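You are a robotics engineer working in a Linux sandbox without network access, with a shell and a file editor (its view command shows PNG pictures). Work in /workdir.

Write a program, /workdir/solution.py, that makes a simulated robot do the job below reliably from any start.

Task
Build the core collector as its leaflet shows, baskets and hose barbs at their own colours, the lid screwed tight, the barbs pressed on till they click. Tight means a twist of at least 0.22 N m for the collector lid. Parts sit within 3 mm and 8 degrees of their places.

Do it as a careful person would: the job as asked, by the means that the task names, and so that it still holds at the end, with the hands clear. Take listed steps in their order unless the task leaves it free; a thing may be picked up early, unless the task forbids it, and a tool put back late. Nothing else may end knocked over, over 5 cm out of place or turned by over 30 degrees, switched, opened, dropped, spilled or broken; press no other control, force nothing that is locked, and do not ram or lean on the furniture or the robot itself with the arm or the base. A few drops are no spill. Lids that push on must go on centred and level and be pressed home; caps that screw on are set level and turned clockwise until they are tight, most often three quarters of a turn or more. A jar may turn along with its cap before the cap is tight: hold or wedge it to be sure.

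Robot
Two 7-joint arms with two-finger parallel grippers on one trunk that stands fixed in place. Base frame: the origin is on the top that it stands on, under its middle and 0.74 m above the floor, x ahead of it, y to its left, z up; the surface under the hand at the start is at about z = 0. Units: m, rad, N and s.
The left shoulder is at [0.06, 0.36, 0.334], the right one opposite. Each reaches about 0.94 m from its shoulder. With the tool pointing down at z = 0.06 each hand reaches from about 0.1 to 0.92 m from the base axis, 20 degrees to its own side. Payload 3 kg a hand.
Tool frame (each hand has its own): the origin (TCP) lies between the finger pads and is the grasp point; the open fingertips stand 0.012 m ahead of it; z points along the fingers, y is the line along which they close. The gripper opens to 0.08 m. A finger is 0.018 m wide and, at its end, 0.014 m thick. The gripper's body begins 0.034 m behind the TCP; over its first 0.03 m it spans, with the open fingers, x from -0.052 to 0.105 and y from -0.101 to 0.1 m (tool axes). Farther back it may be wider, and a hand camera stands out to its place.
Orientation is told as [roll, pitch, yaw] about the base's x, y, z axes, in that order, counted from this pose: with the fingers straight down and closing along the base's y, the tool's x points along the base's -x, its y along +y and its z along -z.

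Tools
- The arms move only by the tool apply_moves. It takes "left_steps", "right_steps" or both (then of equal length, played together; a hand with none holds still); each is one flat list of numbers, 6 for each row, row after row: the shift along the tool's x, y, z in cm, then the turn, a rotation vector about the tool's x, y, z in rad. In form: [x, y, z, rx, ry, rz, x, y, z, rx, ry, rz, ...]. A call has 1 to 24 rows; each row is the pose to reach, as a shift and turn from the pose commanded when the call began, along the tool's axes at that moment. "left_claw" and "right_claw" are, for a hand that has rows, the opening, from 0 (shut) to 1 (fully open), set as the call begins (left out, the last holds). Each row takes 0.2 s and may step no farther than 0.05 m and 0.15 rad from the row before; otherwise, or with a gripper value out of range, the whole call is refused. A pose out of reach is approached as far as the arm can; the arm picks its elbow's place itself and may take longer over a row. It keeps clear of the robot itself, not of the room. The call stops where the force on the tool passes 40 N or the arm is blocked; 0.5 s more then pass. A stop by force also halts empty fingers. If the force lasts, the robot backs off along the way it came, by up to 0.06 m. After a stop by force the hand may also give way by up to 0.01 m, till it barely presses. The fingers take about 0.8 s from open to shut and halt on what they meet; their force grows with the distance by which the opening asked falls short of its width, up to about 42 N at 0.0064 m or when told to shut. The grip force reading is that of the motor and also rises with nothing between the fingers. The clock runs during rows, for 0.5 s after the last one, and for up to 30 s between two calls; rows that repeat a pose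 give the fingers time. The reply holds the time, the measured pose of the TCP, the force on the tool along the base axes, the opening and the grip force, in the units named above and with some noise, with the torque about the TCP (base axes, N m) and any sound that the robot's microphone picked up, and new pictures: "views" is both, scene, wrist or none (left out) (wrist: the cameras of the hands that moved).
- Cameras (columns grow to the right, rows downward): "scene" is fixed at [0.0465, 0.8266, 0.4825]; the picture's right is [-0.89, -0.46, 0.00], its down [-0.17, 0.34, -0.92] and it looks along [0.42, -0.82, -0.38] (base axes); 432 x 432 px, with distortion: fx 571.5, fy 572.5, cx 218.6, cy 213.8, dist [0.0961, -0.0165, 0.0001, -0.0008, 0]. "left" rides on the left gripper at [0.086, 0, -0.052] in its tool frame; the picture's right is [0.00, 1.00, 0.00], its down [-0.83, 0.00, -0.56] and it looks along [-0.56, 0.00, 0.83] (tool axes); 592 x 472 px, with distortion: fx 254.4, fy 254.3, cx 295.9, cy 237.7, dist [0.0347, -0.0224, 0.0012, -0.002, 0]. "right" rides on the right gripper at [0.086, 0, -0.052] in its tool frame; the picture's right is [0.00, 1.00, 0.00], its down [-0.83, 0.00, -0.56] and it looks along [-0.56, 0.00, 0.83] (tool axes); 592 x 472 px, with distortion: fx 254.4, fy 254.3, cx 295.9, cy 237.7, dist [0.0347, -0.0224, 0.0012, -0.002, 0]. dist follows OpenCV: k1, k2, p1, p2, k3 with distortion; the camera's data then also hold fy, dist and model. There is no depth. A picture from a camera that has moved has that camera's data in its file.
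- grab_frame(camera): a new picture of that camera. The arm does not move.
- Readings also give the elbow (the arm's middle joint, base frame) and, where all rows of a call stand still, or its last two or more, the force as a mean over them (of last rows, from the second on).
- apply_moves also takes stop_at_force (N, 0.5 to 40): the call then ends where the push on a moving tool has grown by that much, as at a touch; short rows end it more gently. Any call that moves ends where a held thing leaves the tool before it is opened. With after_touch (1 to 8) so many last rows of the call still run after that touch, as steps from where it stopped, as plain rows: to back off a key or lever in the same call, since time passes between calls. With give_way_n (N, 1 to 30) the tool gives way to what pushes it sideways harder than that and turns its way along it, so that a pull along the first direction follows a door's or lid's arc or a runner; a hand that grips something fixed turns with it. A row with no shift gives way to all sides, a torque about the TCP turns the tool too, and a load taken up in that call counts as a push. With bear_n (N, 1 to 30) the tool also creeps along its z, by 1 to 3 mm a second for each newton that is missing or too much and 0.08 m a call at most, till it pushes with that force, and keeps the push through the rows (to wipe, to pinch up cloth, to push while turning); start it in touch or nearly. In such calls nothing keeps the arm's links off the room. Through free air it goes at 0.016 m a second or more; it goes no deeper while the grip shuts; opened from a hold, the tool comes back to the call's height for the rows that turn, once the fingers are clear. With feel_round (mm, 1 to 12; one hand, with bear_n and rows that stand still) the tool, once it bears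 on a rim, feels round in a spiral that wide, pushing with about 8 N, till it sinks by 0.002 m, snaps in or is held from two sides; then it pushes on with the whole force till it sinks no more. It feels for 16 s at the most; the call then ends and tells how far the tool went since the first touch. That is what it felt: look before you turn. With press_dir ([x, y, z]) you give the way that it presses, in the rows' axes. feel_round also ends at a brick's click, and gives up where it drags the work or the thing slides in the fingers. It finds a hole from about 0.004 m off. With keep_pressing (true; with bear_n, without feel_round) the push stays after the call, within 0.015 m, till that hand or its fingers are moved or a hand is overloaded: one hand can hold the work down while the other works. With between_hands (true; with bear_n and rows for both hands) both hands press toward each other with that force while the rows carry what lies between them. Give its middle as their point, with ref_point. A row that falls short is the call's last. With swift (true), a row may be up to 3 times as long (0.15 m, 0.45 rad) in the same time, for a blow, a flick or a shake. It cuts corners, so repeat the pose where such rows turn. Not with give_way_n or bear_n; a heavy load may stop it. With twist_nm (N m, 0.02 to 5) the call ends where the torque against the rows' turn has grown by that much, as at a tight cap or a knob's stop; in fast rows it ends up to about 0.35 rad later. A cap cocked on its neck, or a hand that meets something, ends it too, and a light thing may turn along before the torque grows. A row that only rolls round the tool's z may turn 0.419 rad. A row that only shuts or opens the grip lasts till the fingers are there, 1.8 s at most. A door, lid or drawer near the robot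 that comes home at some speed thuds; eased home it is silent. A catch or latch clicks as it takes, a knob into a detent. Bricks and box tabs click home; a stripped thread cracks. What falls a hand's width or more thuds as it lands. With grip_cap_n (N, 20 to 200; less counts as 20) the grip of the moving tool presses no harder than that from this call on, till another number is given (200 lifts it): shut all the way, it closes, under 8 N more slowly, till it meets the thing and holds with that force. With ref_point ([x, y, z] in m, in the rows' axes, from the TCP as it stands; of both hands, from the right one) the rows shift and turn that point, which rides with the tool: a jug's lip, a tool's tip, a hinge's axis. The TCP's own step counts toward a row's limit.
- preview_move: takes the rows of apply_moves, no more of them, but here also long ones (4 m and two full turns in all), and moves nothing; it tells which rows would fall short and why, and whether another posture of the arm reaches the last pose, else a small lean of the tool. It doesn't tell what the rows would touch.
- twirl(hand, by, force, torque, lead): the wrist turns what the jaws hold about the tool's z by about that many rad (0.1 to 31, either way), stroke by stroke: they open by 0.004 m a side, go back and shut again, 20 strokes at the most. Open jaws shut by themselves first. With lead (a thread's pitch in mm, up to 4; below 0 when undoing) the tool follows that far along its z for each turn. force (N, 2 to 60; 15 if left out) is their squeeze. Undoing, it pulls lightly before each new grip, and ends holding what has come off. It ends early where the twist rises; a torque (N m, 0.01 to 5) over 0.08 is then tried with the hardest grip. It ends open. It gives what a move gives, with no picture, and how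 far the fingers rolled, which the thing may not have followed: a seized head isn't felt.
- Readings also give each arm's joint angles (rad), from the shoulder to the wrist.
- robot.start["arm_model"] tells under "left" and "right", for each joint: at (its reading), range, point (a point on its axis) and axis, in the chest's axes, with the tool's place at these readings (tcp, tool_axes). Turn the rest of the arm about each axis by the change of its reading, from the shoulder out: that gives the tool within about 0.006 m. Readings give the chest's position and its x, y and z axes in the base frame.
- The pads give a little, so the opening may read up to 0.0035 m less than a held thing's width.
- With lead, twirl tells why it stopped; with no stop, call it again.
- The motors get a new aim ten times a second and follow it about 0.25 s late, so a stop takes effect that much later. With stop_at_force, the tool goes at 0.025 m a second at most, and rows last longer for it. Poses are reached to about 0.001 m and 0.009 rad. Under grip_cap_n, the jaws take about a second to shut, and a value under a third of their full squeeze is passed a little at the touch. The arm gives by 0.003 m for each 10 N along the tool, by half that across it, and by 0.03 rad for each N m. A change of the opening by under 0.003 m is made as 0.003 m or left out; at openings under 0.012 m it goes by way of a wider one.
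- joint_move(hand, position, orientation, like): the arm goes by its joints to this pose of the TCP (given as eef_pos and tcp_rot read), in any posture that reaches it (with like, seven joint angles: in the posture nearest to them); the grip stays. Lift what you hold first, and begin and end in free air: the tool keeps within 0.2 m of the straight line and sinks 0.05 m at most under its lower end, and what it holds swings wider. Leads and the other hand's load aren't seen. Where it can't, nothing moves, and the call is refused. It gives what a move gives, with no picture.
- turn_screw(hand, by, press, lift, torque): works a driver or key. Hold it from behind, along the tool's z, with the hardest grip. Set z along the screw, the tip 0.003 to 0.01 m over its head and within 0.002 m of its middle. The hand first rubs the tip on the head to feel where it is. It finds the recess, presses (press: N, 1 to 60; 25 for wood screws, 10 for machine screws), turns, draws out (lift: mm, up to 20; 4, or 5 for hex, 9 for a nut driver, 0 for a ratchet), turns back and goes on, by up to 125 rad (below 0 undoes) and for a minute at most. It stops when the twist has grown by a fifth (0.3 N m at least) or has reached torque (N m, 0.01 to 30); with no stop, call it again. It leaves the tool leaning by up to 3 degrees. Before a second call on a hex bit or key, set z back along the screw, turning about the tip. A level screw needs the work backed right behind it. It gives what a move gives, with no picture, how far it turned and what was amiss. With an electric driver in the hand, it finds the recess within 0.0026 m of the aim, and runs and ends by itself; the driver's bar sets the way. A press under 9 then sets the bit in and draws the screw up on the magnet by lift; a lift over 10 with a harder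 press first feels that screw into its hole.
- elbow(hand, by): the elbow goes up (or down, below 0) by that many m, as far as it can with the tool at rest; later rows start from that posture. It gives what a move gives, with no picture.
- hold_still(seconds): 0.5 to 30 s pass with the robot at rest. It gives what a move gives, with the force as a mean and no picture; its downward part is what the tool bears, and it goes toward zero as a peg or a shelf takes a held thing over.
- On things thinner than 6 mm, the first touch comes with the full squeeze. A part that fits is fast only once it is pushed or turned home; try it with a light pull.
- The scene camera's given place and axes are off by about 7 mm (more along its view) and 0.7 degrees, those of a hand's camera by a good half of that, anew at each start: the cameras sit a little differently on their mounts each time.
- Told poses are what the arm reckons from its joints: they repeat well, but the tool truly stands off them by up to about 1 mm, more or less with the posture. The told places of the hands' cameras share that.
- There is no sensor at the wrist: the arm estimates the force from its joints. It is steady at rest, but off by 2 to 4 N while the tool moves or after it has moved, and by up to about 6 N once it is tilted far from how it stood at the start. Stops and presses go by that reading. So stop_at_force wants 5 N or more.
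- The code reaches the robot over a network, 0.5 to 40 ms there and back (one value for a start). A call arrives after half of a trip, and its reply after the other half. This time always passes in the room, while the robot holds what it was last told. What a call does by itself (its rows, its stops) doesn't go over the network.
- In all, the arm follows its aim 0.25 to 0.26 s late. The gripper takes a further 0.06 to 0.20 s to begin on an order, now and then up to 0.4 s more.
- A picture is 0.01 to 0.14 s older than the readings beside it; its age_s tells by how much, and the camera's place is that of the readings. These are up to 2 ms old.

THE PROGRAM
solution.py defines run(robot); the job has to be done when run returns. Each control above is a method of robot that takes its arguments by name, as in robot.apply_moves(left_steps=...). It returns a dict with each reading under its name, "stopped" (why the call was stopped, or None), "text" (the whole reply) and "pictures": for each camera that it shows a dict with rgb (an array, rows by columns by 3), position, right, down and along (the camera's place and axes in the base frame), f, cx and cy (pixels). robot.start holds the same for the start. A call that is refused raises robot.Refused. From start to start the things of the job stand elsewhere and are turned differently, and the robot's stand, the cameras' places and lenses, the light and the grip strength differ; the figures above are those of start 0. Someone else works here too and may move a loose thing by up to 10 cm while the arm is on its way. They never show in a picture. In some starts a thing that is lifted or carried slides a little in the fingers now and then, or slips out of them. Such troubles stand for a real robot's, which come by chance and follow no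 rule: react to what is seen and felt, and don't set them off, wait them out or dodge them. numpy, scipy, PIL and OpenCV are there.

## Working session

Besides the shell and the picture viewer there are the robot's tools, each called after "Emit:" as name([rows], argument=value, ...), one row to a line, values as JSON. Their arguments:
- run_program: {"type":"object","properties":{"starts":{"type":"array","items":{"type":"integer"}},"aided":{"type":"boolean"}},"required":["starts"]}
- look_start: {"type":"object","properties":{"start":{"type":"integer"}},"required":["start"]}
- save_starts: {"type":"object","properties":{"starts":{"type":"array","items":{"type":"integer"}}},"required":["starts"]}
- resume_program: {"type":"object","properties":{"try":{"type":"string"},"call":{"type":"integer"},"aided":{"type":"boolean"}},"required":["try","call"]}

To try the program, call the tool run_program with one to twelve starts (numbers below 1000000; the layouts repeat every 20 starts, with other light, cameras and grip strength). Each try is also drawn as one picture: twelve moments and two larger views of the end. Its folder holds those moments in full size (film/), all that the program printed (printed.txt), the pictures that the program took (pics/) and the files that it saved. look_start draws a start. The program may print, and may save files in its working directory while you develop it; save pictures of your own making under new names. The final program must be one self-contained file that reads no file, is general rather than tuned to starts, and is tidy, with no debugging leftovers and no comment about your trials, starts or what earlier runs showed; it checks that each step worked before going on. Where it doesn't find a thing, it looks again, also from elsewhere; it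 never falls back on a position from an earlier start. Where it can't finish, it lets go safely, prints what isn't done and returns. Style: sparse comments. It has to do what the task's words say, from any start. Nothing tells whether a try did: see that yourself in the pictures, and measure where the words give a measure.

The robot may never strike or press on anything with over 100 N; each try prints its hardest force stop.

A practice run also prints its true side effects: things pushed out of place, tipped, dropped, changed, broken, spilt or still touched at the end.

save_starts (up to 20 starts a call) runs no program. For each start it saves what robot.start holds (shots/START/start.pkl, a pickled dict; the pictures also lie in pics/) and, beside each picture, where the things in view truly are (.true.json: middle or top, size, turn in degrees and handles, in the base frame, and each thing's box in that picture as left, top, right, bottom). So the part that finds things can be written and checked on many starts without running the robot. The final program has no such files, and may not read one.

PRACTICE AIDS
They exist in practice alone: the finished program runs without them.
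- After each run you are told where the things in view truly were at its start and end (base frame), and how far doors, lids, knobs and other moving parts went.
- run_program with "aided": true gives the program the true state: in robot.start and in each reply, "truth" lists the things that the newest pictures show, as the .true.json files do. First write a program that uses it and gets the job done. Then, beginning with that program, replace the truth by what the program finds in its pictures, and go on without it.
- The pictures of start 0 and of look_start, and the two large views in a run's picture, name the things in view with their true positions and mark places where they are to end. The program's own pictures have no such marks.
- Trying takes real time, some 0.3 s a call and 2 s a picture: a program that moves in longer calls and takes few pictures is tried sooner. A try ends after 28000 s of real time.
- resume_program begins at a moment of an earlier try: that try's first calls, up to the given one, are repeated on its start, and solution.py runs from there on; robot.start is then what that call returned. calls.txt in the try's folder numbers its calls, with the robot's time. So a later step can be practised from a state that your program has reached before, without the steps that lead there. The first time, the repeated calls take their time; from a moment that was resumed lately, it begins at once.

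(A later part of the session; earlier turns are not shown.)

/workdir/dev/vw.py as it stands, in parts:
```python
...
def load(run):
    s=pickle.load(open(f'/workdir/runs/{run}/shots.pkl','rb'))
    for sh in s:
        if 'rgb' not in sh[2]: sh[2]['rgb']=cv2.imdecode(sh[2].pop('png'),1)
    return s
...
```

View /workdir/runs/065_start48160/film.png

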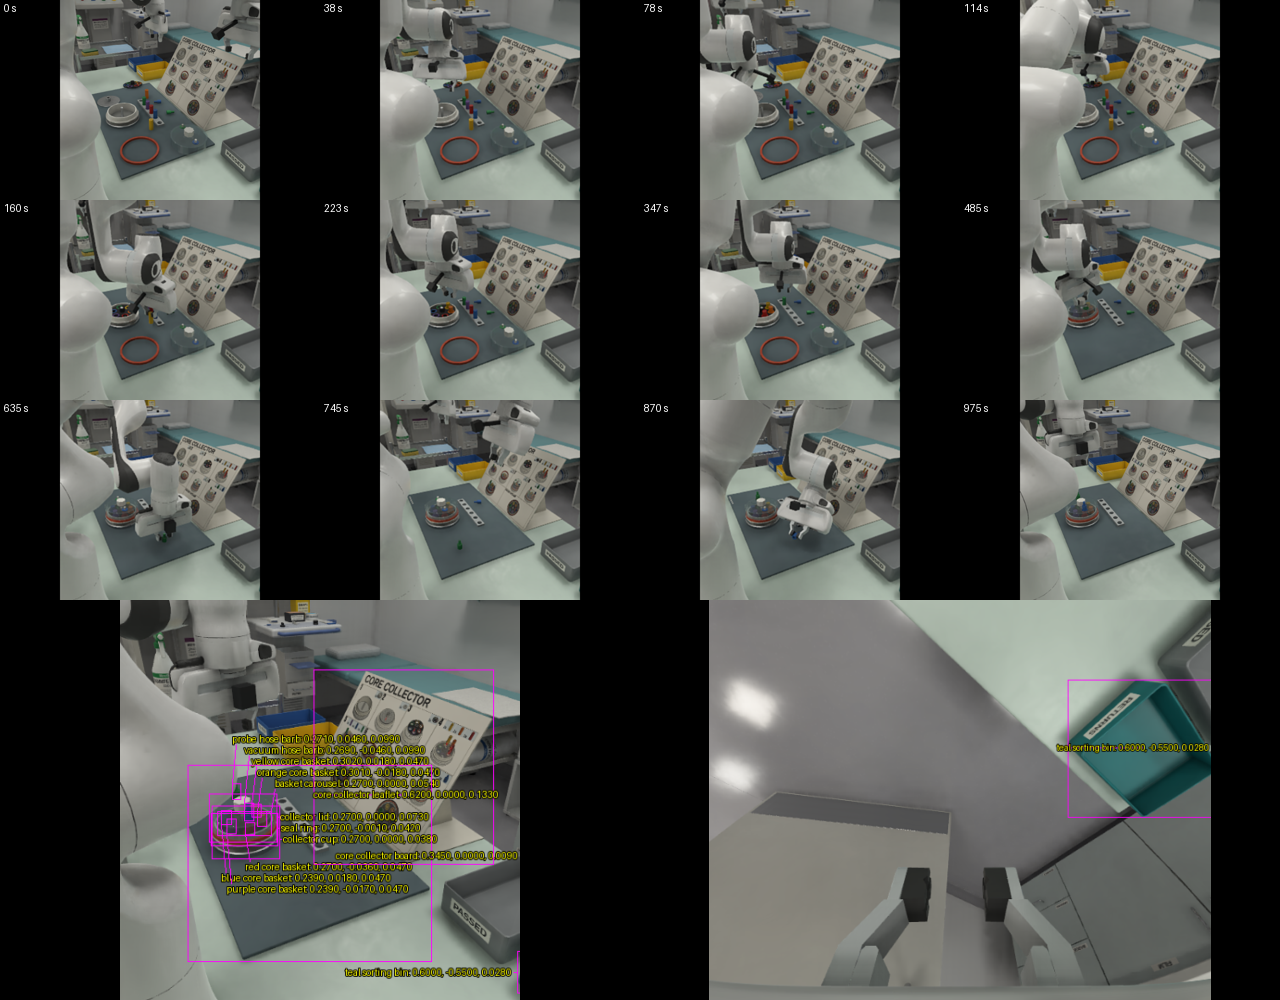

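```bash
cd /workdir/runs; cat 065_start48160/printed.txt; grep -v "apply_moves$" 065_start48160/calls.txt | head; ls 065_start48160/pics | grep png | tr '\n' ' ' | cut -c1-2500; echo; cat ../dev/mont.py; ls 065_start48160/pics | head -4; cat 065_start48160/pics/$(ls 065_start48160/pics | grep json | sed -n 20p) | head -c 700
```

```text
green barb: it does not go in.
The collector is built.
518 751.5 s joint_move
000_left.png 000_right.png 000_scene.png 003_left.png 004_right.png 010_left.png 012_left.png 015_left.png 017_left.png 026_right.png 028_right.png 031_right.png 034_right.png 039_right.png 041_right.png 054_right.png 057_right.png 069_right.png 074_right.png 079_right.png 081_right.png 092_right.png 095_right.png 106_right.png 110_right.png 115_right.png 118_right.png 127_right.png 130_right.png 140_right.png 144_right.png 148_right.png 151_right.png 160_right.png 163_right.png 173_right.png 177_right.png 182_right.png 184_right.png 193_right.png 196_right.png 206_right.png 210_right.png 215_right.png 217_right.png 225_right.png 229_right.png 239_right.png 243_right.png 247_right.png 249_right.png 258_right.png 261_right.png 271_right.png 275_right.png 279_right.png 282_right.png 290_right.png 293_right.png 303_right.png 307_right.png 315_left.png 317_left.png 328_left.png 331_left.png 342_left.png 347_left.png 353_right.png 355_right.png 366_right.png 369_right.png 418_right.png 420_right.png 423_right.png 425_right.png 442_right.png 444_right.png 464_left.png 466_left.png 477_left.png 480_left.png 565_left.png 566_right.png 576_left.png 578_left.png 589_left.png 593_left.png 615_left.png 617_left.png 620_left.png 622_left.png 642_right.png 644_right.png 665_left.png 667_left.png 676_left.png 679_left.png 701_left.png 703_left.png 705_left.png 

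import sys, cv2, numpy as np, glob
run=sys.argv[1]; ids=sys.argv[2].split(','); cols=int(sys.argv[3]); sc=float(sys.argv[4])
box=[int(v) for v in sys.argv[5].split(',')] if len(sys.argv)>5 else None
ims=[]
for i in ids:
    f=glob.glob(f'/workdir/runs/{run}/pics/{i}_*.png')[0]
    im=cv2.imread(f)
    if box: im=im[box[1]:box[3],box[0]:box[2]]
    im=cv2.resize(im,None,fx=sc,fy=sc,interpolation=cv2.INTER_CUBIC)
    cv2.putText(im,f.split('/')[-1],(4,14),0,0.5,(0,255,255),1)
    ims.append(im)
while len(ims)%cols: ims.append(ims[0]*0)
cv2.imwrite('/workdir/v/a.png',np.vstack([np.hstack(ims[k:k+cols]) for k in range(0,len(ims),cols)]))
000_left.json
000_left.png
000_right.json
000_right.png
{"position": [0.3621, 0.2495, 0.2111], "right": [-0.7502, 0.6567, -0.0778], "down": [0.5478, 0.683, 0.4832], "along": [0.3704, 0.3198, -0.8721], "f": 254.4, "cx": 295.9, "cy": 237.7, "fy": 254.3, "dist": [0.0347, -0.0224, 0.0012, -0.002, 0], "model": "radial", "age_s": 0.018}
```

```bash
cd /workdir/dev; python3 mont.py 065_start48160 464,466,477,480,589,593 3 1.6 166,170,426,400; cp ../v/a.png ../v/b.png; python3 - <<'EOF'
import cv2,glob,numpy as np
ims=[]
for r in ('48160','50215','51225'):
    fs=sorted(glob.glob(f'/workdir/runs/065_start{r}/pics/*.png'))
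    f=fs[17]; im=cv2.imread(f)[60:420,110:480].copy(); cv2.putText(im,r+' '+f.split('/')[-1],(4,14),0,0.5,(0,255,255),1); ims.append(im)
cv2.imwrite('/workdir/v/c.png',np.hstack(ims))
EOF
awk 'NR>1{printf "%s:%.1f ", $1, $2-p} {p=$2}' ../runs/065_start48160/calls.txt | tr ' ' '\n' | sed -n 440,520p | tr '\n' ' '
```

```text
441:1.1 442:1.7 443:0.7 444:0.9 445:1.1 446:1.1 447:0.8 448:0.7 449:1.0 450:1.1 451:1.1 452:0.7 453:0.7 454:0.9 455:1.2 456:1.1 457:0.7 458:0.7 459:0.9 460:1.2 461:1.1 462:0.9 463:0.9 464:0.9 465:1.1 466:1.1 467:0.9 468:0.7 469:1.0 470:1.0 471:1.1 472:0.9 473:0.9 474:0.7 475:1.3 476:1.1 477:0.8 478:0.7 479:0.9 480:1.1 481:1.1 482:0.9 483:1.0 484:0.6 485:1.3 486:1.0 487:1.1 488:0.9 489:0.9 490:0.7 491:1.1 492:2.0 493:0.7 494:0.7 495:0.9 496:1.0 497:1.1 498:1.5 499:0.7 500:2.2 501:1.0 502:1.5 503:2.1 504:2.5 505:1.1 506:1.5 507:1.1 508:2.7 509:1.3 510:0.9 511:3.5 512:2.1 513:1.5 514:0.7 515:0.7 516:3.5 517:2.0 518:4.9 519:1.5 520:2.7 521:2.6 
```

View /workdir/v/b.png

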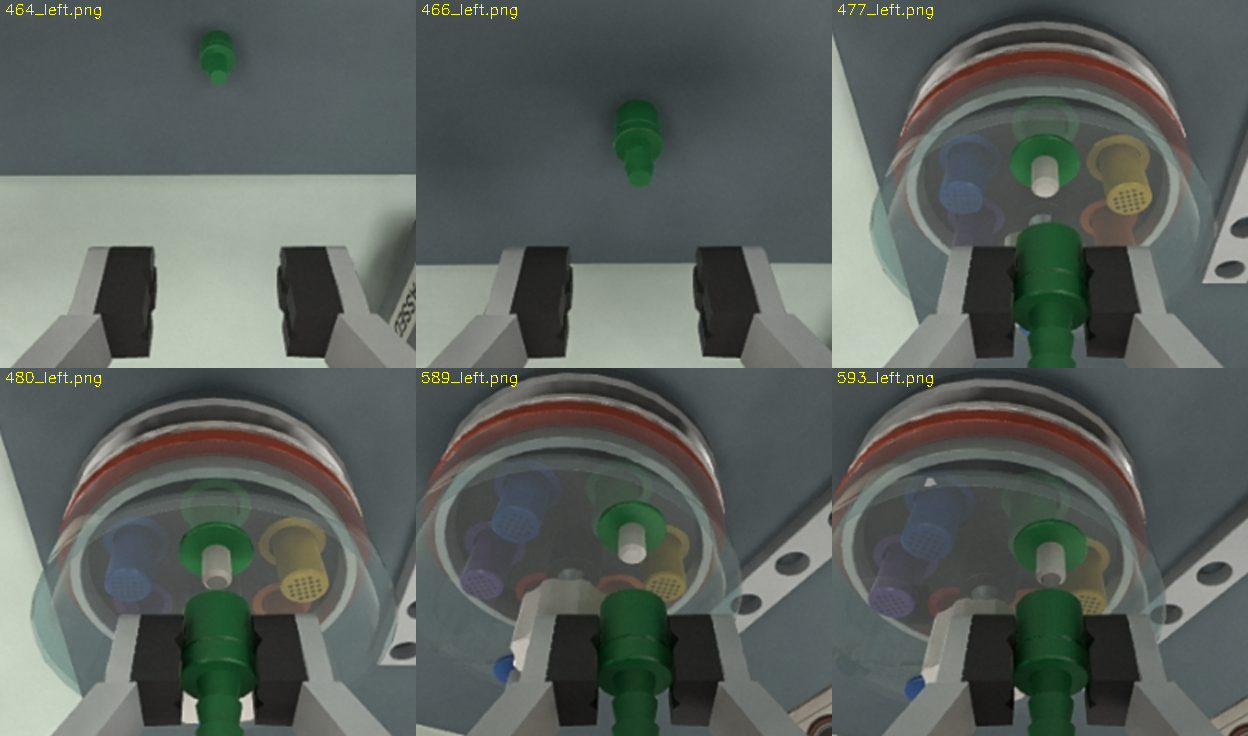

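View /workdir/v/c.png

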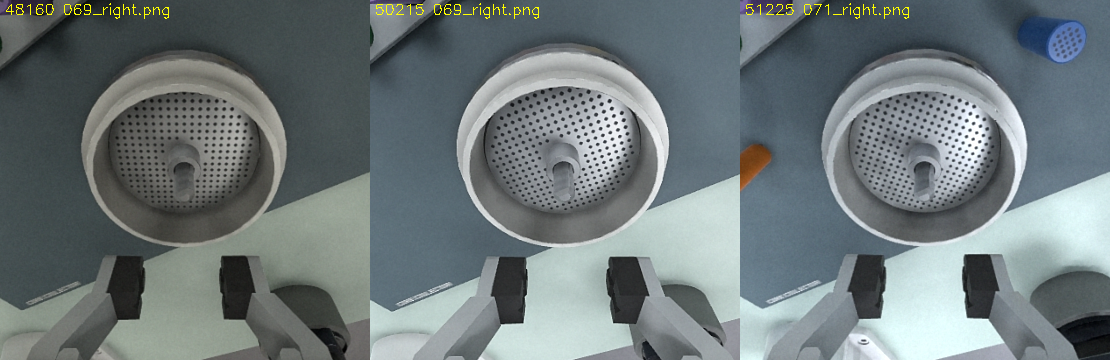

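```bash
cd /workdir/dev; awk 'NR>1{printf "%s:%.1f ", $1, $2-p} {p=$2}' ../runs/065_start48160/calls.txt | tr ' ' '\n' | sed -n 405,445p | tr '\n' ' '; echo; for n in 477 480 589 593; do python3 -c "
import json,numpy as np
d=json.load(open('/workdir/runs/065_start48160/pics/${n}_left.json'))
A=np.array([[0.0, -0.8269, -0.5624], [1.0, 0.0, 0.0], [0.0, -0.5624, 0.8269]])
R=np.array([d['right'],d['down'],d['along']]).T@A.T
p=np.array(d['position'])-R@[0.086,0,-0.052]
print($n,p.round(4),'yaw',round(np.arctan2(-R[0,1],R[1,1]),2),'z',R[:,2].round(2))"; done
```

```text
406:1.3 407:2.1 408:2.3 409:1.1 410:1.5 411:2.5 412:5.3 413:1.9 414:2.7 415:4.3 416:1.4 417:1.4 418:0.6 419:1.0 420:3.1 421:1.5 422:1.3 423:1.7 424:1.3 425:1.0 426:2.2 427:0.9 428:0.7 429:0.8 430:1.1 431:0.8 432:1.2 433:0.8 434:0.7 435:1.3 436:1.1 437:0.7 438:0.7 439:1.0 440:1.1 441:1.1 442:1.7 443:0.7 444:0.9 445:1.1 446:1.1 
477 [0.2701 0.047  0.1282] yaw -1.57 z [ 0.    0.01 -1.  ]
480 [0.269  0.0467 0.1185] yaw -1.57 z [ 0.    0.01 -1.  ]
589 [0.2694 0.0476 0.1291] yaw -1.05 z [-0.   -0.01 -1.  ]
593 [0.2689 0.0467 0.1198] yaw -1.05 z [ 0.01 -0.01 -1.  ]
```

```bash
cd /workdir; cmp solution.py dev/final_d.py && echo same; wc -l solution.py; ls; ls dev; cat dev/mk.sh; ls -d */ | head -50
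```

```text
same
1535 solution.py
__pycache__
dev
pics
runs
shots
solution.py
start0
v
ba.py
bak
bak2
bak3
bak4
bak5
bak6
bak7
bak8
base0.py
c1.py
c6105.pkl
cal0.npy
cal_003_start0_right.npy
cal_004_start1_left.npy
cal_004_start1_right.npy
cal_004_start6_left.npy
cal_004_start6_right.npy
cupfit.npy
cupm.py
d1.py
d2.py
devtop.py
e1.py
e10.py
e11.py
e12.py
e13.py
e14.py
e15.py
e16.py
e2.py
e3.py
e4.py
e5.py
e6.py
e7.py
e8.py
e9.py
ed.py
final_a.py
final_b.py
final_c.py
final_d.py
harness.py
kin.py
lay.py
lay2.py
lg.py
lidlog.py
m1.py
m2.py
m3.py
m4.py
m5.py
mk.sh
mont.py
motion.py
o0.pkl
o0.txt
o1.pkl
o1.txt
o42.pkl
off.py
rep.sh
rp.py
s1.py
s2.py
s3.py
s4.py
s5.py
scr.py
seg.py
sh.py
t1.py
t10.py
t11.py
t12.py
t13.py
t14.py
t15.py
t16.py
t17.py
t18.py
t19.py
t2.py
t3.py
t30.py
t31.py
t32.py
t4.py
t40.py
t41.py
t42.py
t43.py
t44.py
t45.py
t5.py
t50.py
t6.py
t7.py
t8.py
t9.py
td.py
tl.py
vw.py
x1.py
x10.py
x2.py
x3.py
x4.py
x5.py
x6.py
x7.py
x8.py
x9.py
#!/bin/bash
# mk.sh [dev|peek|final] [extra file]
cd /workdir/dev
if [ "$1" = final ]; then cat s1.py s2.py s3.py s4.py s5.py | python3 -c "
import sys
print(''.join(l for l in sys.stdin if not l.rstrip().endswith('#dev')),end='')" > ../solution.py
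else cat s1.py s2.py s3.py s4.py s5.py devtop.py $2 harness.py > ../solution.py
[ "$1" = peek ] && sed -i 's/^PEEK=False/PEEK=True/' ../solution.py
fi
python3 -m py_compile ../solution.py && wc -l ../solution.py
__pycache__/
dev/
pics/
runs/
shots/
start0/
v/
```

```bash
cd /workdir; d=$(find . -type d -name '065_start48160' | head -1); echo $d; ls $d; cat $d/printed.txt; sed -n 415,520p $d/calls.txt | cut -c1-220
```

```text
./runs/065_start48160
calls.txt
film
film.png
pics
printed.txt
solution.py
green barb: it does not go in.
The collector is built.
415 627.6 s apply_moves
416 629.0 s apply_moves
417 630.4 s apply_moves
418 631.0 s apply_moves
419 632.0 s apply_moves
420 635.1 s apply_moves
421 636.6 s apply_moves
422 637.9 s apply_moves
423 639.6 s apply_moves
424 640.9 s apply_moves
425 641.9 s apply_moves
426 644.1 s apply_moves
427 645.0 s apply_moves
428 645.7 s apply_moves
429 646.5 s apply_moves
430 647.6 s apply_moves
431 648.4 s apply_moves
432 649.6 s apply_moves
433 650.4 s apply_moves
434 651.1 s apply_moves
435 652.4 s apply_moves
436 653.5 s apply_moves
437 654.2 s apply_moves
438 654.9 s apply_moves
439 655.9 s apply_moves
440 657.0 s apply_moves
441 658.1 s apply_moves
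442 659.8 s apply_moves
443 660.5 s apply_moves
444 661.4 s apply_moves
445 662.5 s apply_moves
446 663.6 s apply_moves
447 664.4 s apply_moves
448 665.1 s apply_moves
449 666.1 s apply_moves
450 667.2 s apply_moves
451 668.3 s apply_moves
452 669.0 s apply_moves
453 669.7 s apply_moves
454 670.6 s apply_moves
455 671.8 s apply_moves
456 672.9 s apply_moves
457 673.6 s apply_moves
458 674.3 s apply_moves
459 675.2 s apply_moves
460 676.4 s apply_moves
461 677.5 s apply_moves
462 678.4 s apply_moves
463 679.3 s apply_moves
464 680.2 s apply_moves
465 681.3 s apply_moves
466 682.4 s apply_moves
467 683.3 s apply_moves
468 684.0 s apply_moves
469 685.0 s apply_moves
470 686.0 s apply_moves
471 687.1 s apply_moves
472 688.0 s apply_moves
473 688.9 s apply_moves
474 689.6 s apply_moves
475 690.9 s apply_moves
476 692.0 s apply_moves
477 692.8 s apply_moves
478 693.5 s apply_moves
479 694.4 s apply_moves
480 695.5 s apply_moves
481 696.6 s apply_moves
482 697.5 s apply_moves
483 698.5 s apply_moves
484 699.1 s apply_moves
485 700.4 s apply_moves
486 701.4 s apply_moves
487 702.5 s apply_moves
488 703.4 s apply_moves
489 704.3 s apply_moves
490 705.0 s apply_moves
491 706.1 s apply_moves
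492 708.1 s apply_moves
493 708.8 s apply_moves
494 709.5 s apply_moves
495 710.4 s apply_moves
496 711.4 s apply_moves
497 712.5 s apply_moves
498 714.0 s apply_moves
499 714.7 s apply_moves
500 716.9 s apply_moves
501 717.9 s apply_moves
502 719.4 s apply_moves
503 721.5 s apply_moves
504 724.0 s apply_moves
505 725.1 s apply_moves
506 726.6 s apply_moves
507 727.7 s apply_moves
508 730.4 s apply_moves
509 731.7 s apply_moves
510 732.6 s apply_moves
511 736.1 s apply_moves
512 738.2 s apply_moves
513 739.7 s apply_moves
514 740.4 s apply_moves
515 741.1 s apply_moves
516 744.6 s apply_moves
517 746.6 s apply_moves
518 751.5 s joint_move
519 753.0 s apply_moves
520 755.7 s apply_moves
```

```bash
cd /workdir/dev; wc -l s?.py; cat s4.py
```

```text
  221 s1.py
  205 s2.py
  316 s3.py
  323 s4.py
  494 s5.py
    7 sh.py
 1566 total


class Arm:
    def __init__(self, robot, side):
        self.robot, self.side = robot, side
        self.sign = 1 if side == "left" else -1
        self.shoulder = np.array(robot.start["chest position"]) + [0.06, 0.36 * self.sign, 0.0]
        self.other_shoulder = self.shoulder * [1, -1, 1]
        self.mount, self.gain = np.zeros(6), np.ones(3)
        self.held, self.parked, self.clicked = None, False, False
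        self.read(robot.start)

    def read(self, reply):
        self.p = np.array(reply[self.side + "_eef_pos"], float)
        self.R = Rotation.from_euler("xyz", reply[self.side + "_tcp_rot"]).as_matrix() @ DOWNWARD
        self.force = np.array(reply[self.side + "_ft_force"], float)
        self.width = reply[self.side + "_width"]
        self.twisted = abs(reply[self.side + "_joint angles"][2]) > 1.6
        self.stopped = reply["stopped"]
        self.short = "out of reach" in reply["text"]
        self.clicked |= any("heard" in line and "snap" in line for line in reply["text"].splitlines())

    def bearing(self, p):
        return math.atan2(p[1] - self.shoulder[1], p[0] - self.shoulder[0])

    def easy_yaw(self, p):
        """The yaw at which the last joint stands in the middle of its range."""
        return self.bearing(p) - self.sign * 0.785

    def yaw_at(self, p, R):
        return self.easy_yaw(p) + wrap(math.atan2(-R[0, 1], R[1, 1]) - self.easy_yaw(p))

    def posture(self, p, R):
        """The wrist's place with the elbow up, and how awkward the pose is (infinite: out of reach)."""
        z = R[:, 2]
        flange = p - 0.207 * z - self.shoulder
        out = forearm = unit(at_height(flange, 0.0))
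        for _ in range(4):
            side = forearm + 0.6 * out
            side = unit(side - (side @ z) * z)
            wrist = flange - 0.088 * side
            span = np.linalg.norm(wrist)
            corner = math.acos(np.clip((span ** 2 + 0.3928 ** 2 - 0.3266 ** 2) / (2 * span * 0.3928), -1, 1))
            slope = math.asin(wrist[2] / span) - corner - 0.2116
            forearm = math.cos(slope) * unit(at_height(wrist, 0.0)) + math.sin(slope) * UP
        bend = math.atan2(forearm @ side, forearm @ z)
        roll = abs(wrap(math.atan2(np.cross(side, R[:, 0]) @ z, -side @ R[:, 0]) + self.sign * 0.785))
        roll = max(roll, abs(self.yaw_at(p, R) - self.easy_yaw(p)))
        near, beside = np.linalg.norm(flange[:2]), flange + self.shoulder - self.other_shoulder
        past = np.linalg.norm(beside[:2]) - 0.15 * max(0.0, 0.06 - self.sign * beside[1]) / 0.3
        ends = min(apart(p + R @ end, base) for end in HAND_ENDS for base in (self.shoulder, self.other_shoulder))
        if not (span < 0.705 and bend > -0.25 and roll < (2.55 if near > 0.32 else 1.6)
                and near > 0.275 and past > 0.207 and ends > 0.125):
            return wrist + self.shoulder, math.inf
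        excess = ((0.38 - near) / 0.04, (span - 0.66) / 0.03, (0.3 - bend) / 0.3, (roll - 1.8) / 0.4,
                  (0.26 - past) / 0.025, (0.16 - ends) / 0.02)
        return wrist + self.shoulder, sum(max(e, 0.0) ** 2 for e in excess)

    def outside(self, p):
        """The nearest place with room to turn the hand beside the arms' bases."""
        base = min(self.shoulder, self.other_shoulder, key=lambda b: apart(b, p))
        room = 0.33 if base is self.shoulder else 0.28
        return p + max(0.0, room - apart(p, base)) * unit(at_height(p - base, 0.0))

    def call(self, poses, opening=None, **options):
        """Rows count from the measured pose, which makes up for the arm's small lasting errors."""
        rows = [float(v) for p, R in poses for v in (*(100 * (p - self.p) @ self.R), *turn_of(self.R.T @ R))]
        if opening is not None:
            options[self.side + "_claw"] = min(1.0, opening / 0.08)
        try:
            reply = self.robot.apply_moves(**{self.side + "_steps": rows}, **options)
        except self.robot.Refused as refusal:
            raise Trouble(f"a move was refused: {refusal}") from None
        self.read(reply)
        if self.held and self.width < 0.5 * KINDS[self.held.kind].width:
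            self.held = None
            raise Trouble("the part has slipped out")
        return reply

    def path(self, p, R, step, swing):
        twist = self.yaw_at(p, R) - self.yaw_at(self.p, self.R)
        lean = turn_of(self.R.T @ spin(-twist) @ R)
        count = math.ceil(max(np.linalg.norm(p - self.p) / step, (abs(twist) + np.linalg.norm(lean)) / swing, 1))
        shares = np.arange(1, count + 1) / count
        return [(self.p + (p - self.p) * t, spin(twist * t) @ self.R @ turn(lean * t)) for t in shares]

    def attempt(self, p, R=None, step=0.035, swing=0.13, rest=0, **options):
        """Moves straight to the pose; False where something stopped it."""
        R = self.R if R is None else R
        while True:
            poses = self.path(np.array(p, float), R, step, swing)
            self.call((poses + poses[-1:] * rest)[:24], **options)
            if self.short:
                raise Trouble("a pose is out of reach")
            if self.stopped or len(poses) <= 24:
                return not self.stopped

    def move(self, p, R=None, **options):
        if not self.attempt(p, R, **options):
            raise Trouble(f"a move was stopped: {self.stopped}")

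    def rise(self, z, step=0.02):
        """Goes up, and away from the arms' bases once it is over the parts."""
        if self.p[2] < min(z, 0.13) - 0.002 and apart(self.outside(self.p), self.p) > 0.01:
            self.move(at_height(self.p, min(z, 0.13)), step=step)
        if self.p[2] < z - 0.002 or apart(self.outside(self.p), self.p) > 0.01:
            self.move(self.outside(at_height(self.p, max(z, self.p[2]))), step=step)

    def sink(self, p, R=None, step=0.0015, force=7.0):
        """Goes down gently till it is there or meets something; gives the height still missing."""
        while True:
            before = self.p[2]
            if self.attempt(p, R, step=step, stop_at_force=force) or before - self.p[2] < 0.003:
                return self.p[2] - p[2]

    def grip(self, opening, **options):
        for _ in range(3):
            self.call([(self.p, self.R)] * 2, opening, **options)
            if not self.stopped:
                return
        raise Trouble("the fingers are held up")

    def look(self):
        picture = self.call([(self.p, self.R)], views="wrist")["pictures"][self.side]
        return View(picture, self.p, self.R, self.width, self.mount, self.gain, self.held and self.carried())

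    def hold(self, body):
        self.held = body.at((body.p - self.p) @ self.R, self.R.T @ body.R)

    def carried(self):
        return self.held.at(self.p + self.R @ self.held.p, self.R @ self.held.R)

    def pose_for(self, goal):
        """The tool pose that brings the held part to the goal."""
        R = goal.R @ self.held.R.T
        return goal.p - R @ self.held.p, R

    def park(self):
        if not self.parked:
            self.rise(0.2, 0.035)
            self.move([0.44, self.sign * 0.42, 0.32], tool_axes(0.2 * self.sign), step=0.045)
            self.move([0.33, self.sign * 0.70, 0.32], tool_axes(0.9 * self.sign), step=0.045)
            self.parked = True
        if self.twisted:
            # With the upper arm rolled over, the elbow can't swing clear of the other arm.
            with contextlib.suppress(self.robot.Refused):
                self.read(self.robot.joint_move(
                    hand=self.side, position=self.p.tolist(), orientation=[0.0, 0.0, 0.9 * self.sign],
                    like=self.robot.start[self.side + "_joint angles"]))

    def unpark(self):
        if self.parked:
            self.move([0.44, self.sign * 0.42, 0.32], tool_axes(0.2 * self.sign), step=0.045)
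            self.parked = False


@functools.lru_cache
def hand_points(opening):
    """Points on the fingers and the body of the hand, in the tool frame."""
    sections = [(z, 0.0, 0.0145) for z in (0.012, 0.005, -0.002, -0.009)]
    sections += [(-0.019, 0.008, 0.022), (-0.029, 0.012, 0.028)]
    points = [(x, side * (opening / 2 + y), z) for z, near, far in sections for y in np.linspace(near, far, 4)
              for x in np.linspace(-0.009, 0.009, 4) for side in (-1, 1)]
    slabs = ((-0.025, 0.025, 0.101, -0.034), (-0.033, 0.033, 0.103, -0.055), (-0.034, 0.034, 0.103, -0.08),
             (0.065, 0.107, 0.02, -0.040), (0.035, 0.107, 0.02, -0.065), (-0.052, -0.035, 0.03, -0.05))
    for x0, x1, half, z in slabs:
        points += itertools.product(np.linspace(x0, x1, 5), np.linspace(-half, half, 2 + int(half / 0.006)), [z])
    wrist = [r * heading(angles(16)) + z * UP for r, z in ((0.09, -0.11), (0.09, -0.15), (0.06, -0.21))]
    return np.vstack([points, *wrist])


# The tool's pose in the frame of the part that it grips; extra is the width beyond that of the part's usual grip.
Grasp = namedtuple("Grasp", "p R opening cost extra", defaults=(0.0, 0.0))
Plan = namedtuple("Plan", "cost arm grasp goal")
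LOW_PITCHES = (0.0, -0.25, 0.25, 0.55, 0.85)


def low_grasp(body, along, R, opening, cost=0.0, extra=0.0, aside=0.0):
    """A grasp on a lying part, as deep as the fingertips can go; R is the tool's axes with the part along x."""
    height = 0.0013 - body.radius - (hand_points(opening)[:32] @ R[2]).min()
    point = [along, aside, 0.0] + R[:, 2] * height / R[2, 2]
    return Grasp(point @ lying(0), lying(0).T @ R, opening, cost, extra)


def side_grasps(body):
    middle, play = (0.023, 0.012) if body.kind == "basket" else (0.009, 0.004)
    return [low_grasp(body, middle + k * play, turn([roll, 0, 0]) @ tool_axes(yaw, pitch), opening,
                      4 * abs(pitch) + 15 * abs(roll) + abs(k) + i)
            for yaw in (0, math.pi) for pitch in LOW_PITCHES for roll in (0, -0.08, 0.08, -0.16, 0.16)
            for k in (0, -1, 1) for i, opening in enumerate(KINDS[body.kind].take)]


def end_grasps(body):
    return [low_grasp(body, body.height / 2, tool_axes(yaw, pitch), body.height + gap, 4 + 4 * abs(pitch) + abs(k) + i,
                      body.height - KINDS[body.kind].width, 0.004 * k)
            for yaw in (-math.pi / 2, math.pi / 2) for pitch in LOW_PITCHES
            for k in (0, -1, 1) for i, gap in enumerate((0.014, 0.007))]


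def top_grasps(body):
    if body.fallen:
        return side_grasps(body) + end_grasps(body)
    kind, grasps = KINDS[body.kind], []
    for yaw in FACET * np.array([1.5, 2.5, -1.5, -2.5]) if body.kind == "lid" else angles(24):
        point = 0.0622 * heading(yaw + math.pi / 2) if body.kind == "ring" else np.zeros(3)
        for side, pitch in itertools.product((0, math.pi) if body.kind == "ring" else (0,), PITCHES[body.kind]):
            grasps += [Grasp(point + (kind.hold + 0.007 * abs(pitch)) * UP, tool_axes(yaw + side, pitch), opening,
                             (pitch / 0.15) ** 2 + i) for i, opening in enumerate(kind.take)]
    return grasps


def steep_grasps(body):
    """A lying part taken from over its top end, so that tipping the hand stands it up."""
    return [low_grasp(body, 0.030 if body.kind == "basket" else 0.005, tool_axes(0.0, STEEP), KINDS[body.kind].take[0])]


class Planner:
    """Chooses arm, grasp and goal by the arm's posture and the room round the hand."""

    def __init__(self, world, arms):
        self.world, self.arms, self.failed = world, arms, []

    def room(self, points, name):
        gaps = [self.world.ground.distance(points).min()]
        for body in self.world.others(name):
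            near = points[np.abs(points - body.middle).max(1) < body.radius + body.height / 2 + 0.02]
            if len(near):
                gaps.append(body.distance(near).min())
        return min(gaps + [0.02])

    def cost(self, arm, body, grasp, opening):
        p, R = body.world(grasp.p), body.R @ grasp.R
        wrist, strain = arm.posture(p, R)
        if strain == math.inf:
            return strain
        points = np.vstack([p + hand_points(opening) @ R.T, wrist - 0.075 * UP])
        room = self.room(points, body.name)
        if room < 0.0006 or (points[:, 2] - self.world.ground.height(points)).min() < 0.0003:
            return math.inf
        return strain + 0.006 / room

    def best_goal(self, arm, grasp, goals, start, bound=math.inf):
        """Goals are pairs of a posed part and a cost; start is the tool's yaw before."""
        ranked = []
        for goal, cost in goals:
            p, R = goal.world(grasp.p), goal.R @ grasp.R
            if goal.kind == "lid":
                # Screwing wants turn left in the wrist, and an arm that is not folded up.
                cost += 2 * max(0.0, arm.easy_yaw(p) - arm.yaw_at(p, R)) + 50 * max(0.0, 0.42 - apart(p, arm.shoulder))
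            ranked.append((cost + 0.25 * abs(arm.yaw_at(p, R) - start), goal))
        best = Plan(bound, arm, grasp, None)
        for cost, goal in sorted(ranked, key=lambda r: r[0]):
            if cost < best.cost:
                cost += self.cost(arm, goal, grasp, KINDS[goal.kind].release + grasp.extra)
                if cost < best.cost:
                    best = Plan(cost, arm, grasp, goal)
        return best

    def plan(self, body, grasps, goals):
        best = Plan(math.inf, None, None, None)
        for arm in sorted(self.arms, key=lambda a: a.parked):
            failed = [R for other, R in self.failed if other is arm]
            picks = [(grasp.cost + arm.parked + self.cost(arm, body, grasp, grasp.opening)
                      + sum(1 + 2 * (np.trace(R.T @ body.R @ grasp.R) > 2.9) for R in failed), grasp)
                     for grasp in grasps]
            for cost, grasp in sorted(picks, key=lambda r: r[0])[:max(8, 600 // max(1, len(goals)))]:
                if cost < best.cost:
                    start = arm.yaw_at(body.world(grasp.p), body.R @ grasp.R)
                    found = self.best_goal(arm, grasp, goals, start, best.cost - cost)
                    if found.goal:
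                        best = found._replace(cost=cost + found.cost)
        return best

    def blocker(self, body, grasps, goals):
        """The loose part to put elsewhere first: a neighbour in the way, or else the part itself."""
        world = self.world
        for other in sorted(world.others(body.name), key=lambda b: apart(b.middle, body.middle) - b.radius)[:4]:
            if other.name not in world.built:
                del world.bodies[other.name]
                helps = self.plan(body, grasps, goals).goal
                world.bodies[other.name] = other
                if helps:
                    return other
        return body

    def seats(self, body):
        seat = self.world.seat(body.name)
        if seat.kind == "carousel":
            return [(seat, 0.0)]
        if seat.kind == "lid":
            return [(seat.at(seat.p, spin(LID_TURN + a)), 10 * abs(wrap(a))) for a in angles(12)]
        lifts = {"basket": (0.0, 0.005, 0.011), "ring": (0.017,)}.get(seat.kind, (0.0,))
        return [(seat.at(seat.p + lift * UP, spin(yaw)), 800 * (lift - lifts[0]))
                for lift in lifts for yaw in angles(24)]

    def free_spots(self, body, count):
        """Open places on the board, the roomiest first."""
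        ground = self.world.ground
        spots = GRID[::15, ::15].reshape(-1, 3) + 0.014 * UP
        gaps = np.minimum.reduce([ground.distance(spots), ground.inside(spots) + 0.025]
                                 + [other.distance(spots) for other in self.world.others(body.name)])
        return [at_height(spots[i], BOARD_TOP) for i in np.argsort(-gaps)[:count]
                if gaps[i] > body.radius + 0.015 and ground.inside(spots[i]) > 0.025]

    def resting_goals(self, body, tilt=None):
        tilt = body.fallen * math.pi / 2 if tilt is None else tilt
        lift = body.radius * math.sin(tilt)
        return [(body.at(spot + lift * UP, lying(yaw, tilt)), 3 * apart(spot, body.p))
                for spot in self.free_spots(body, 25) for yaw in angles(8)]

    def standing_goals(self, body):
        """The part is let go leaning a little, as the hand can't tip all the way, and rights itself."""
        return self.resting_goals(body, 0.14 if body.kind == "basket" else 0.22)

    def lying_goals(self, body):
        """Places to lay a slim part where a steep grasp is easy."""
        goals = []
        for spot, arm in itertools.product(self.free_spots(body, 40), self.arms):
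            R = lying(arm.bearing(spot))
            goal = body.at(spot + body.radius * UP - R[:, 2] * body.height / 2, R)
            grasp = steep_grasps(goal)[0]
            goals.append((goal, self.cost(arm, goal, grasp, grasp.opening) + 3 * apart(spot, body.p)))
        return sorted(goals, key=lambda g: g[1])[:16]
```

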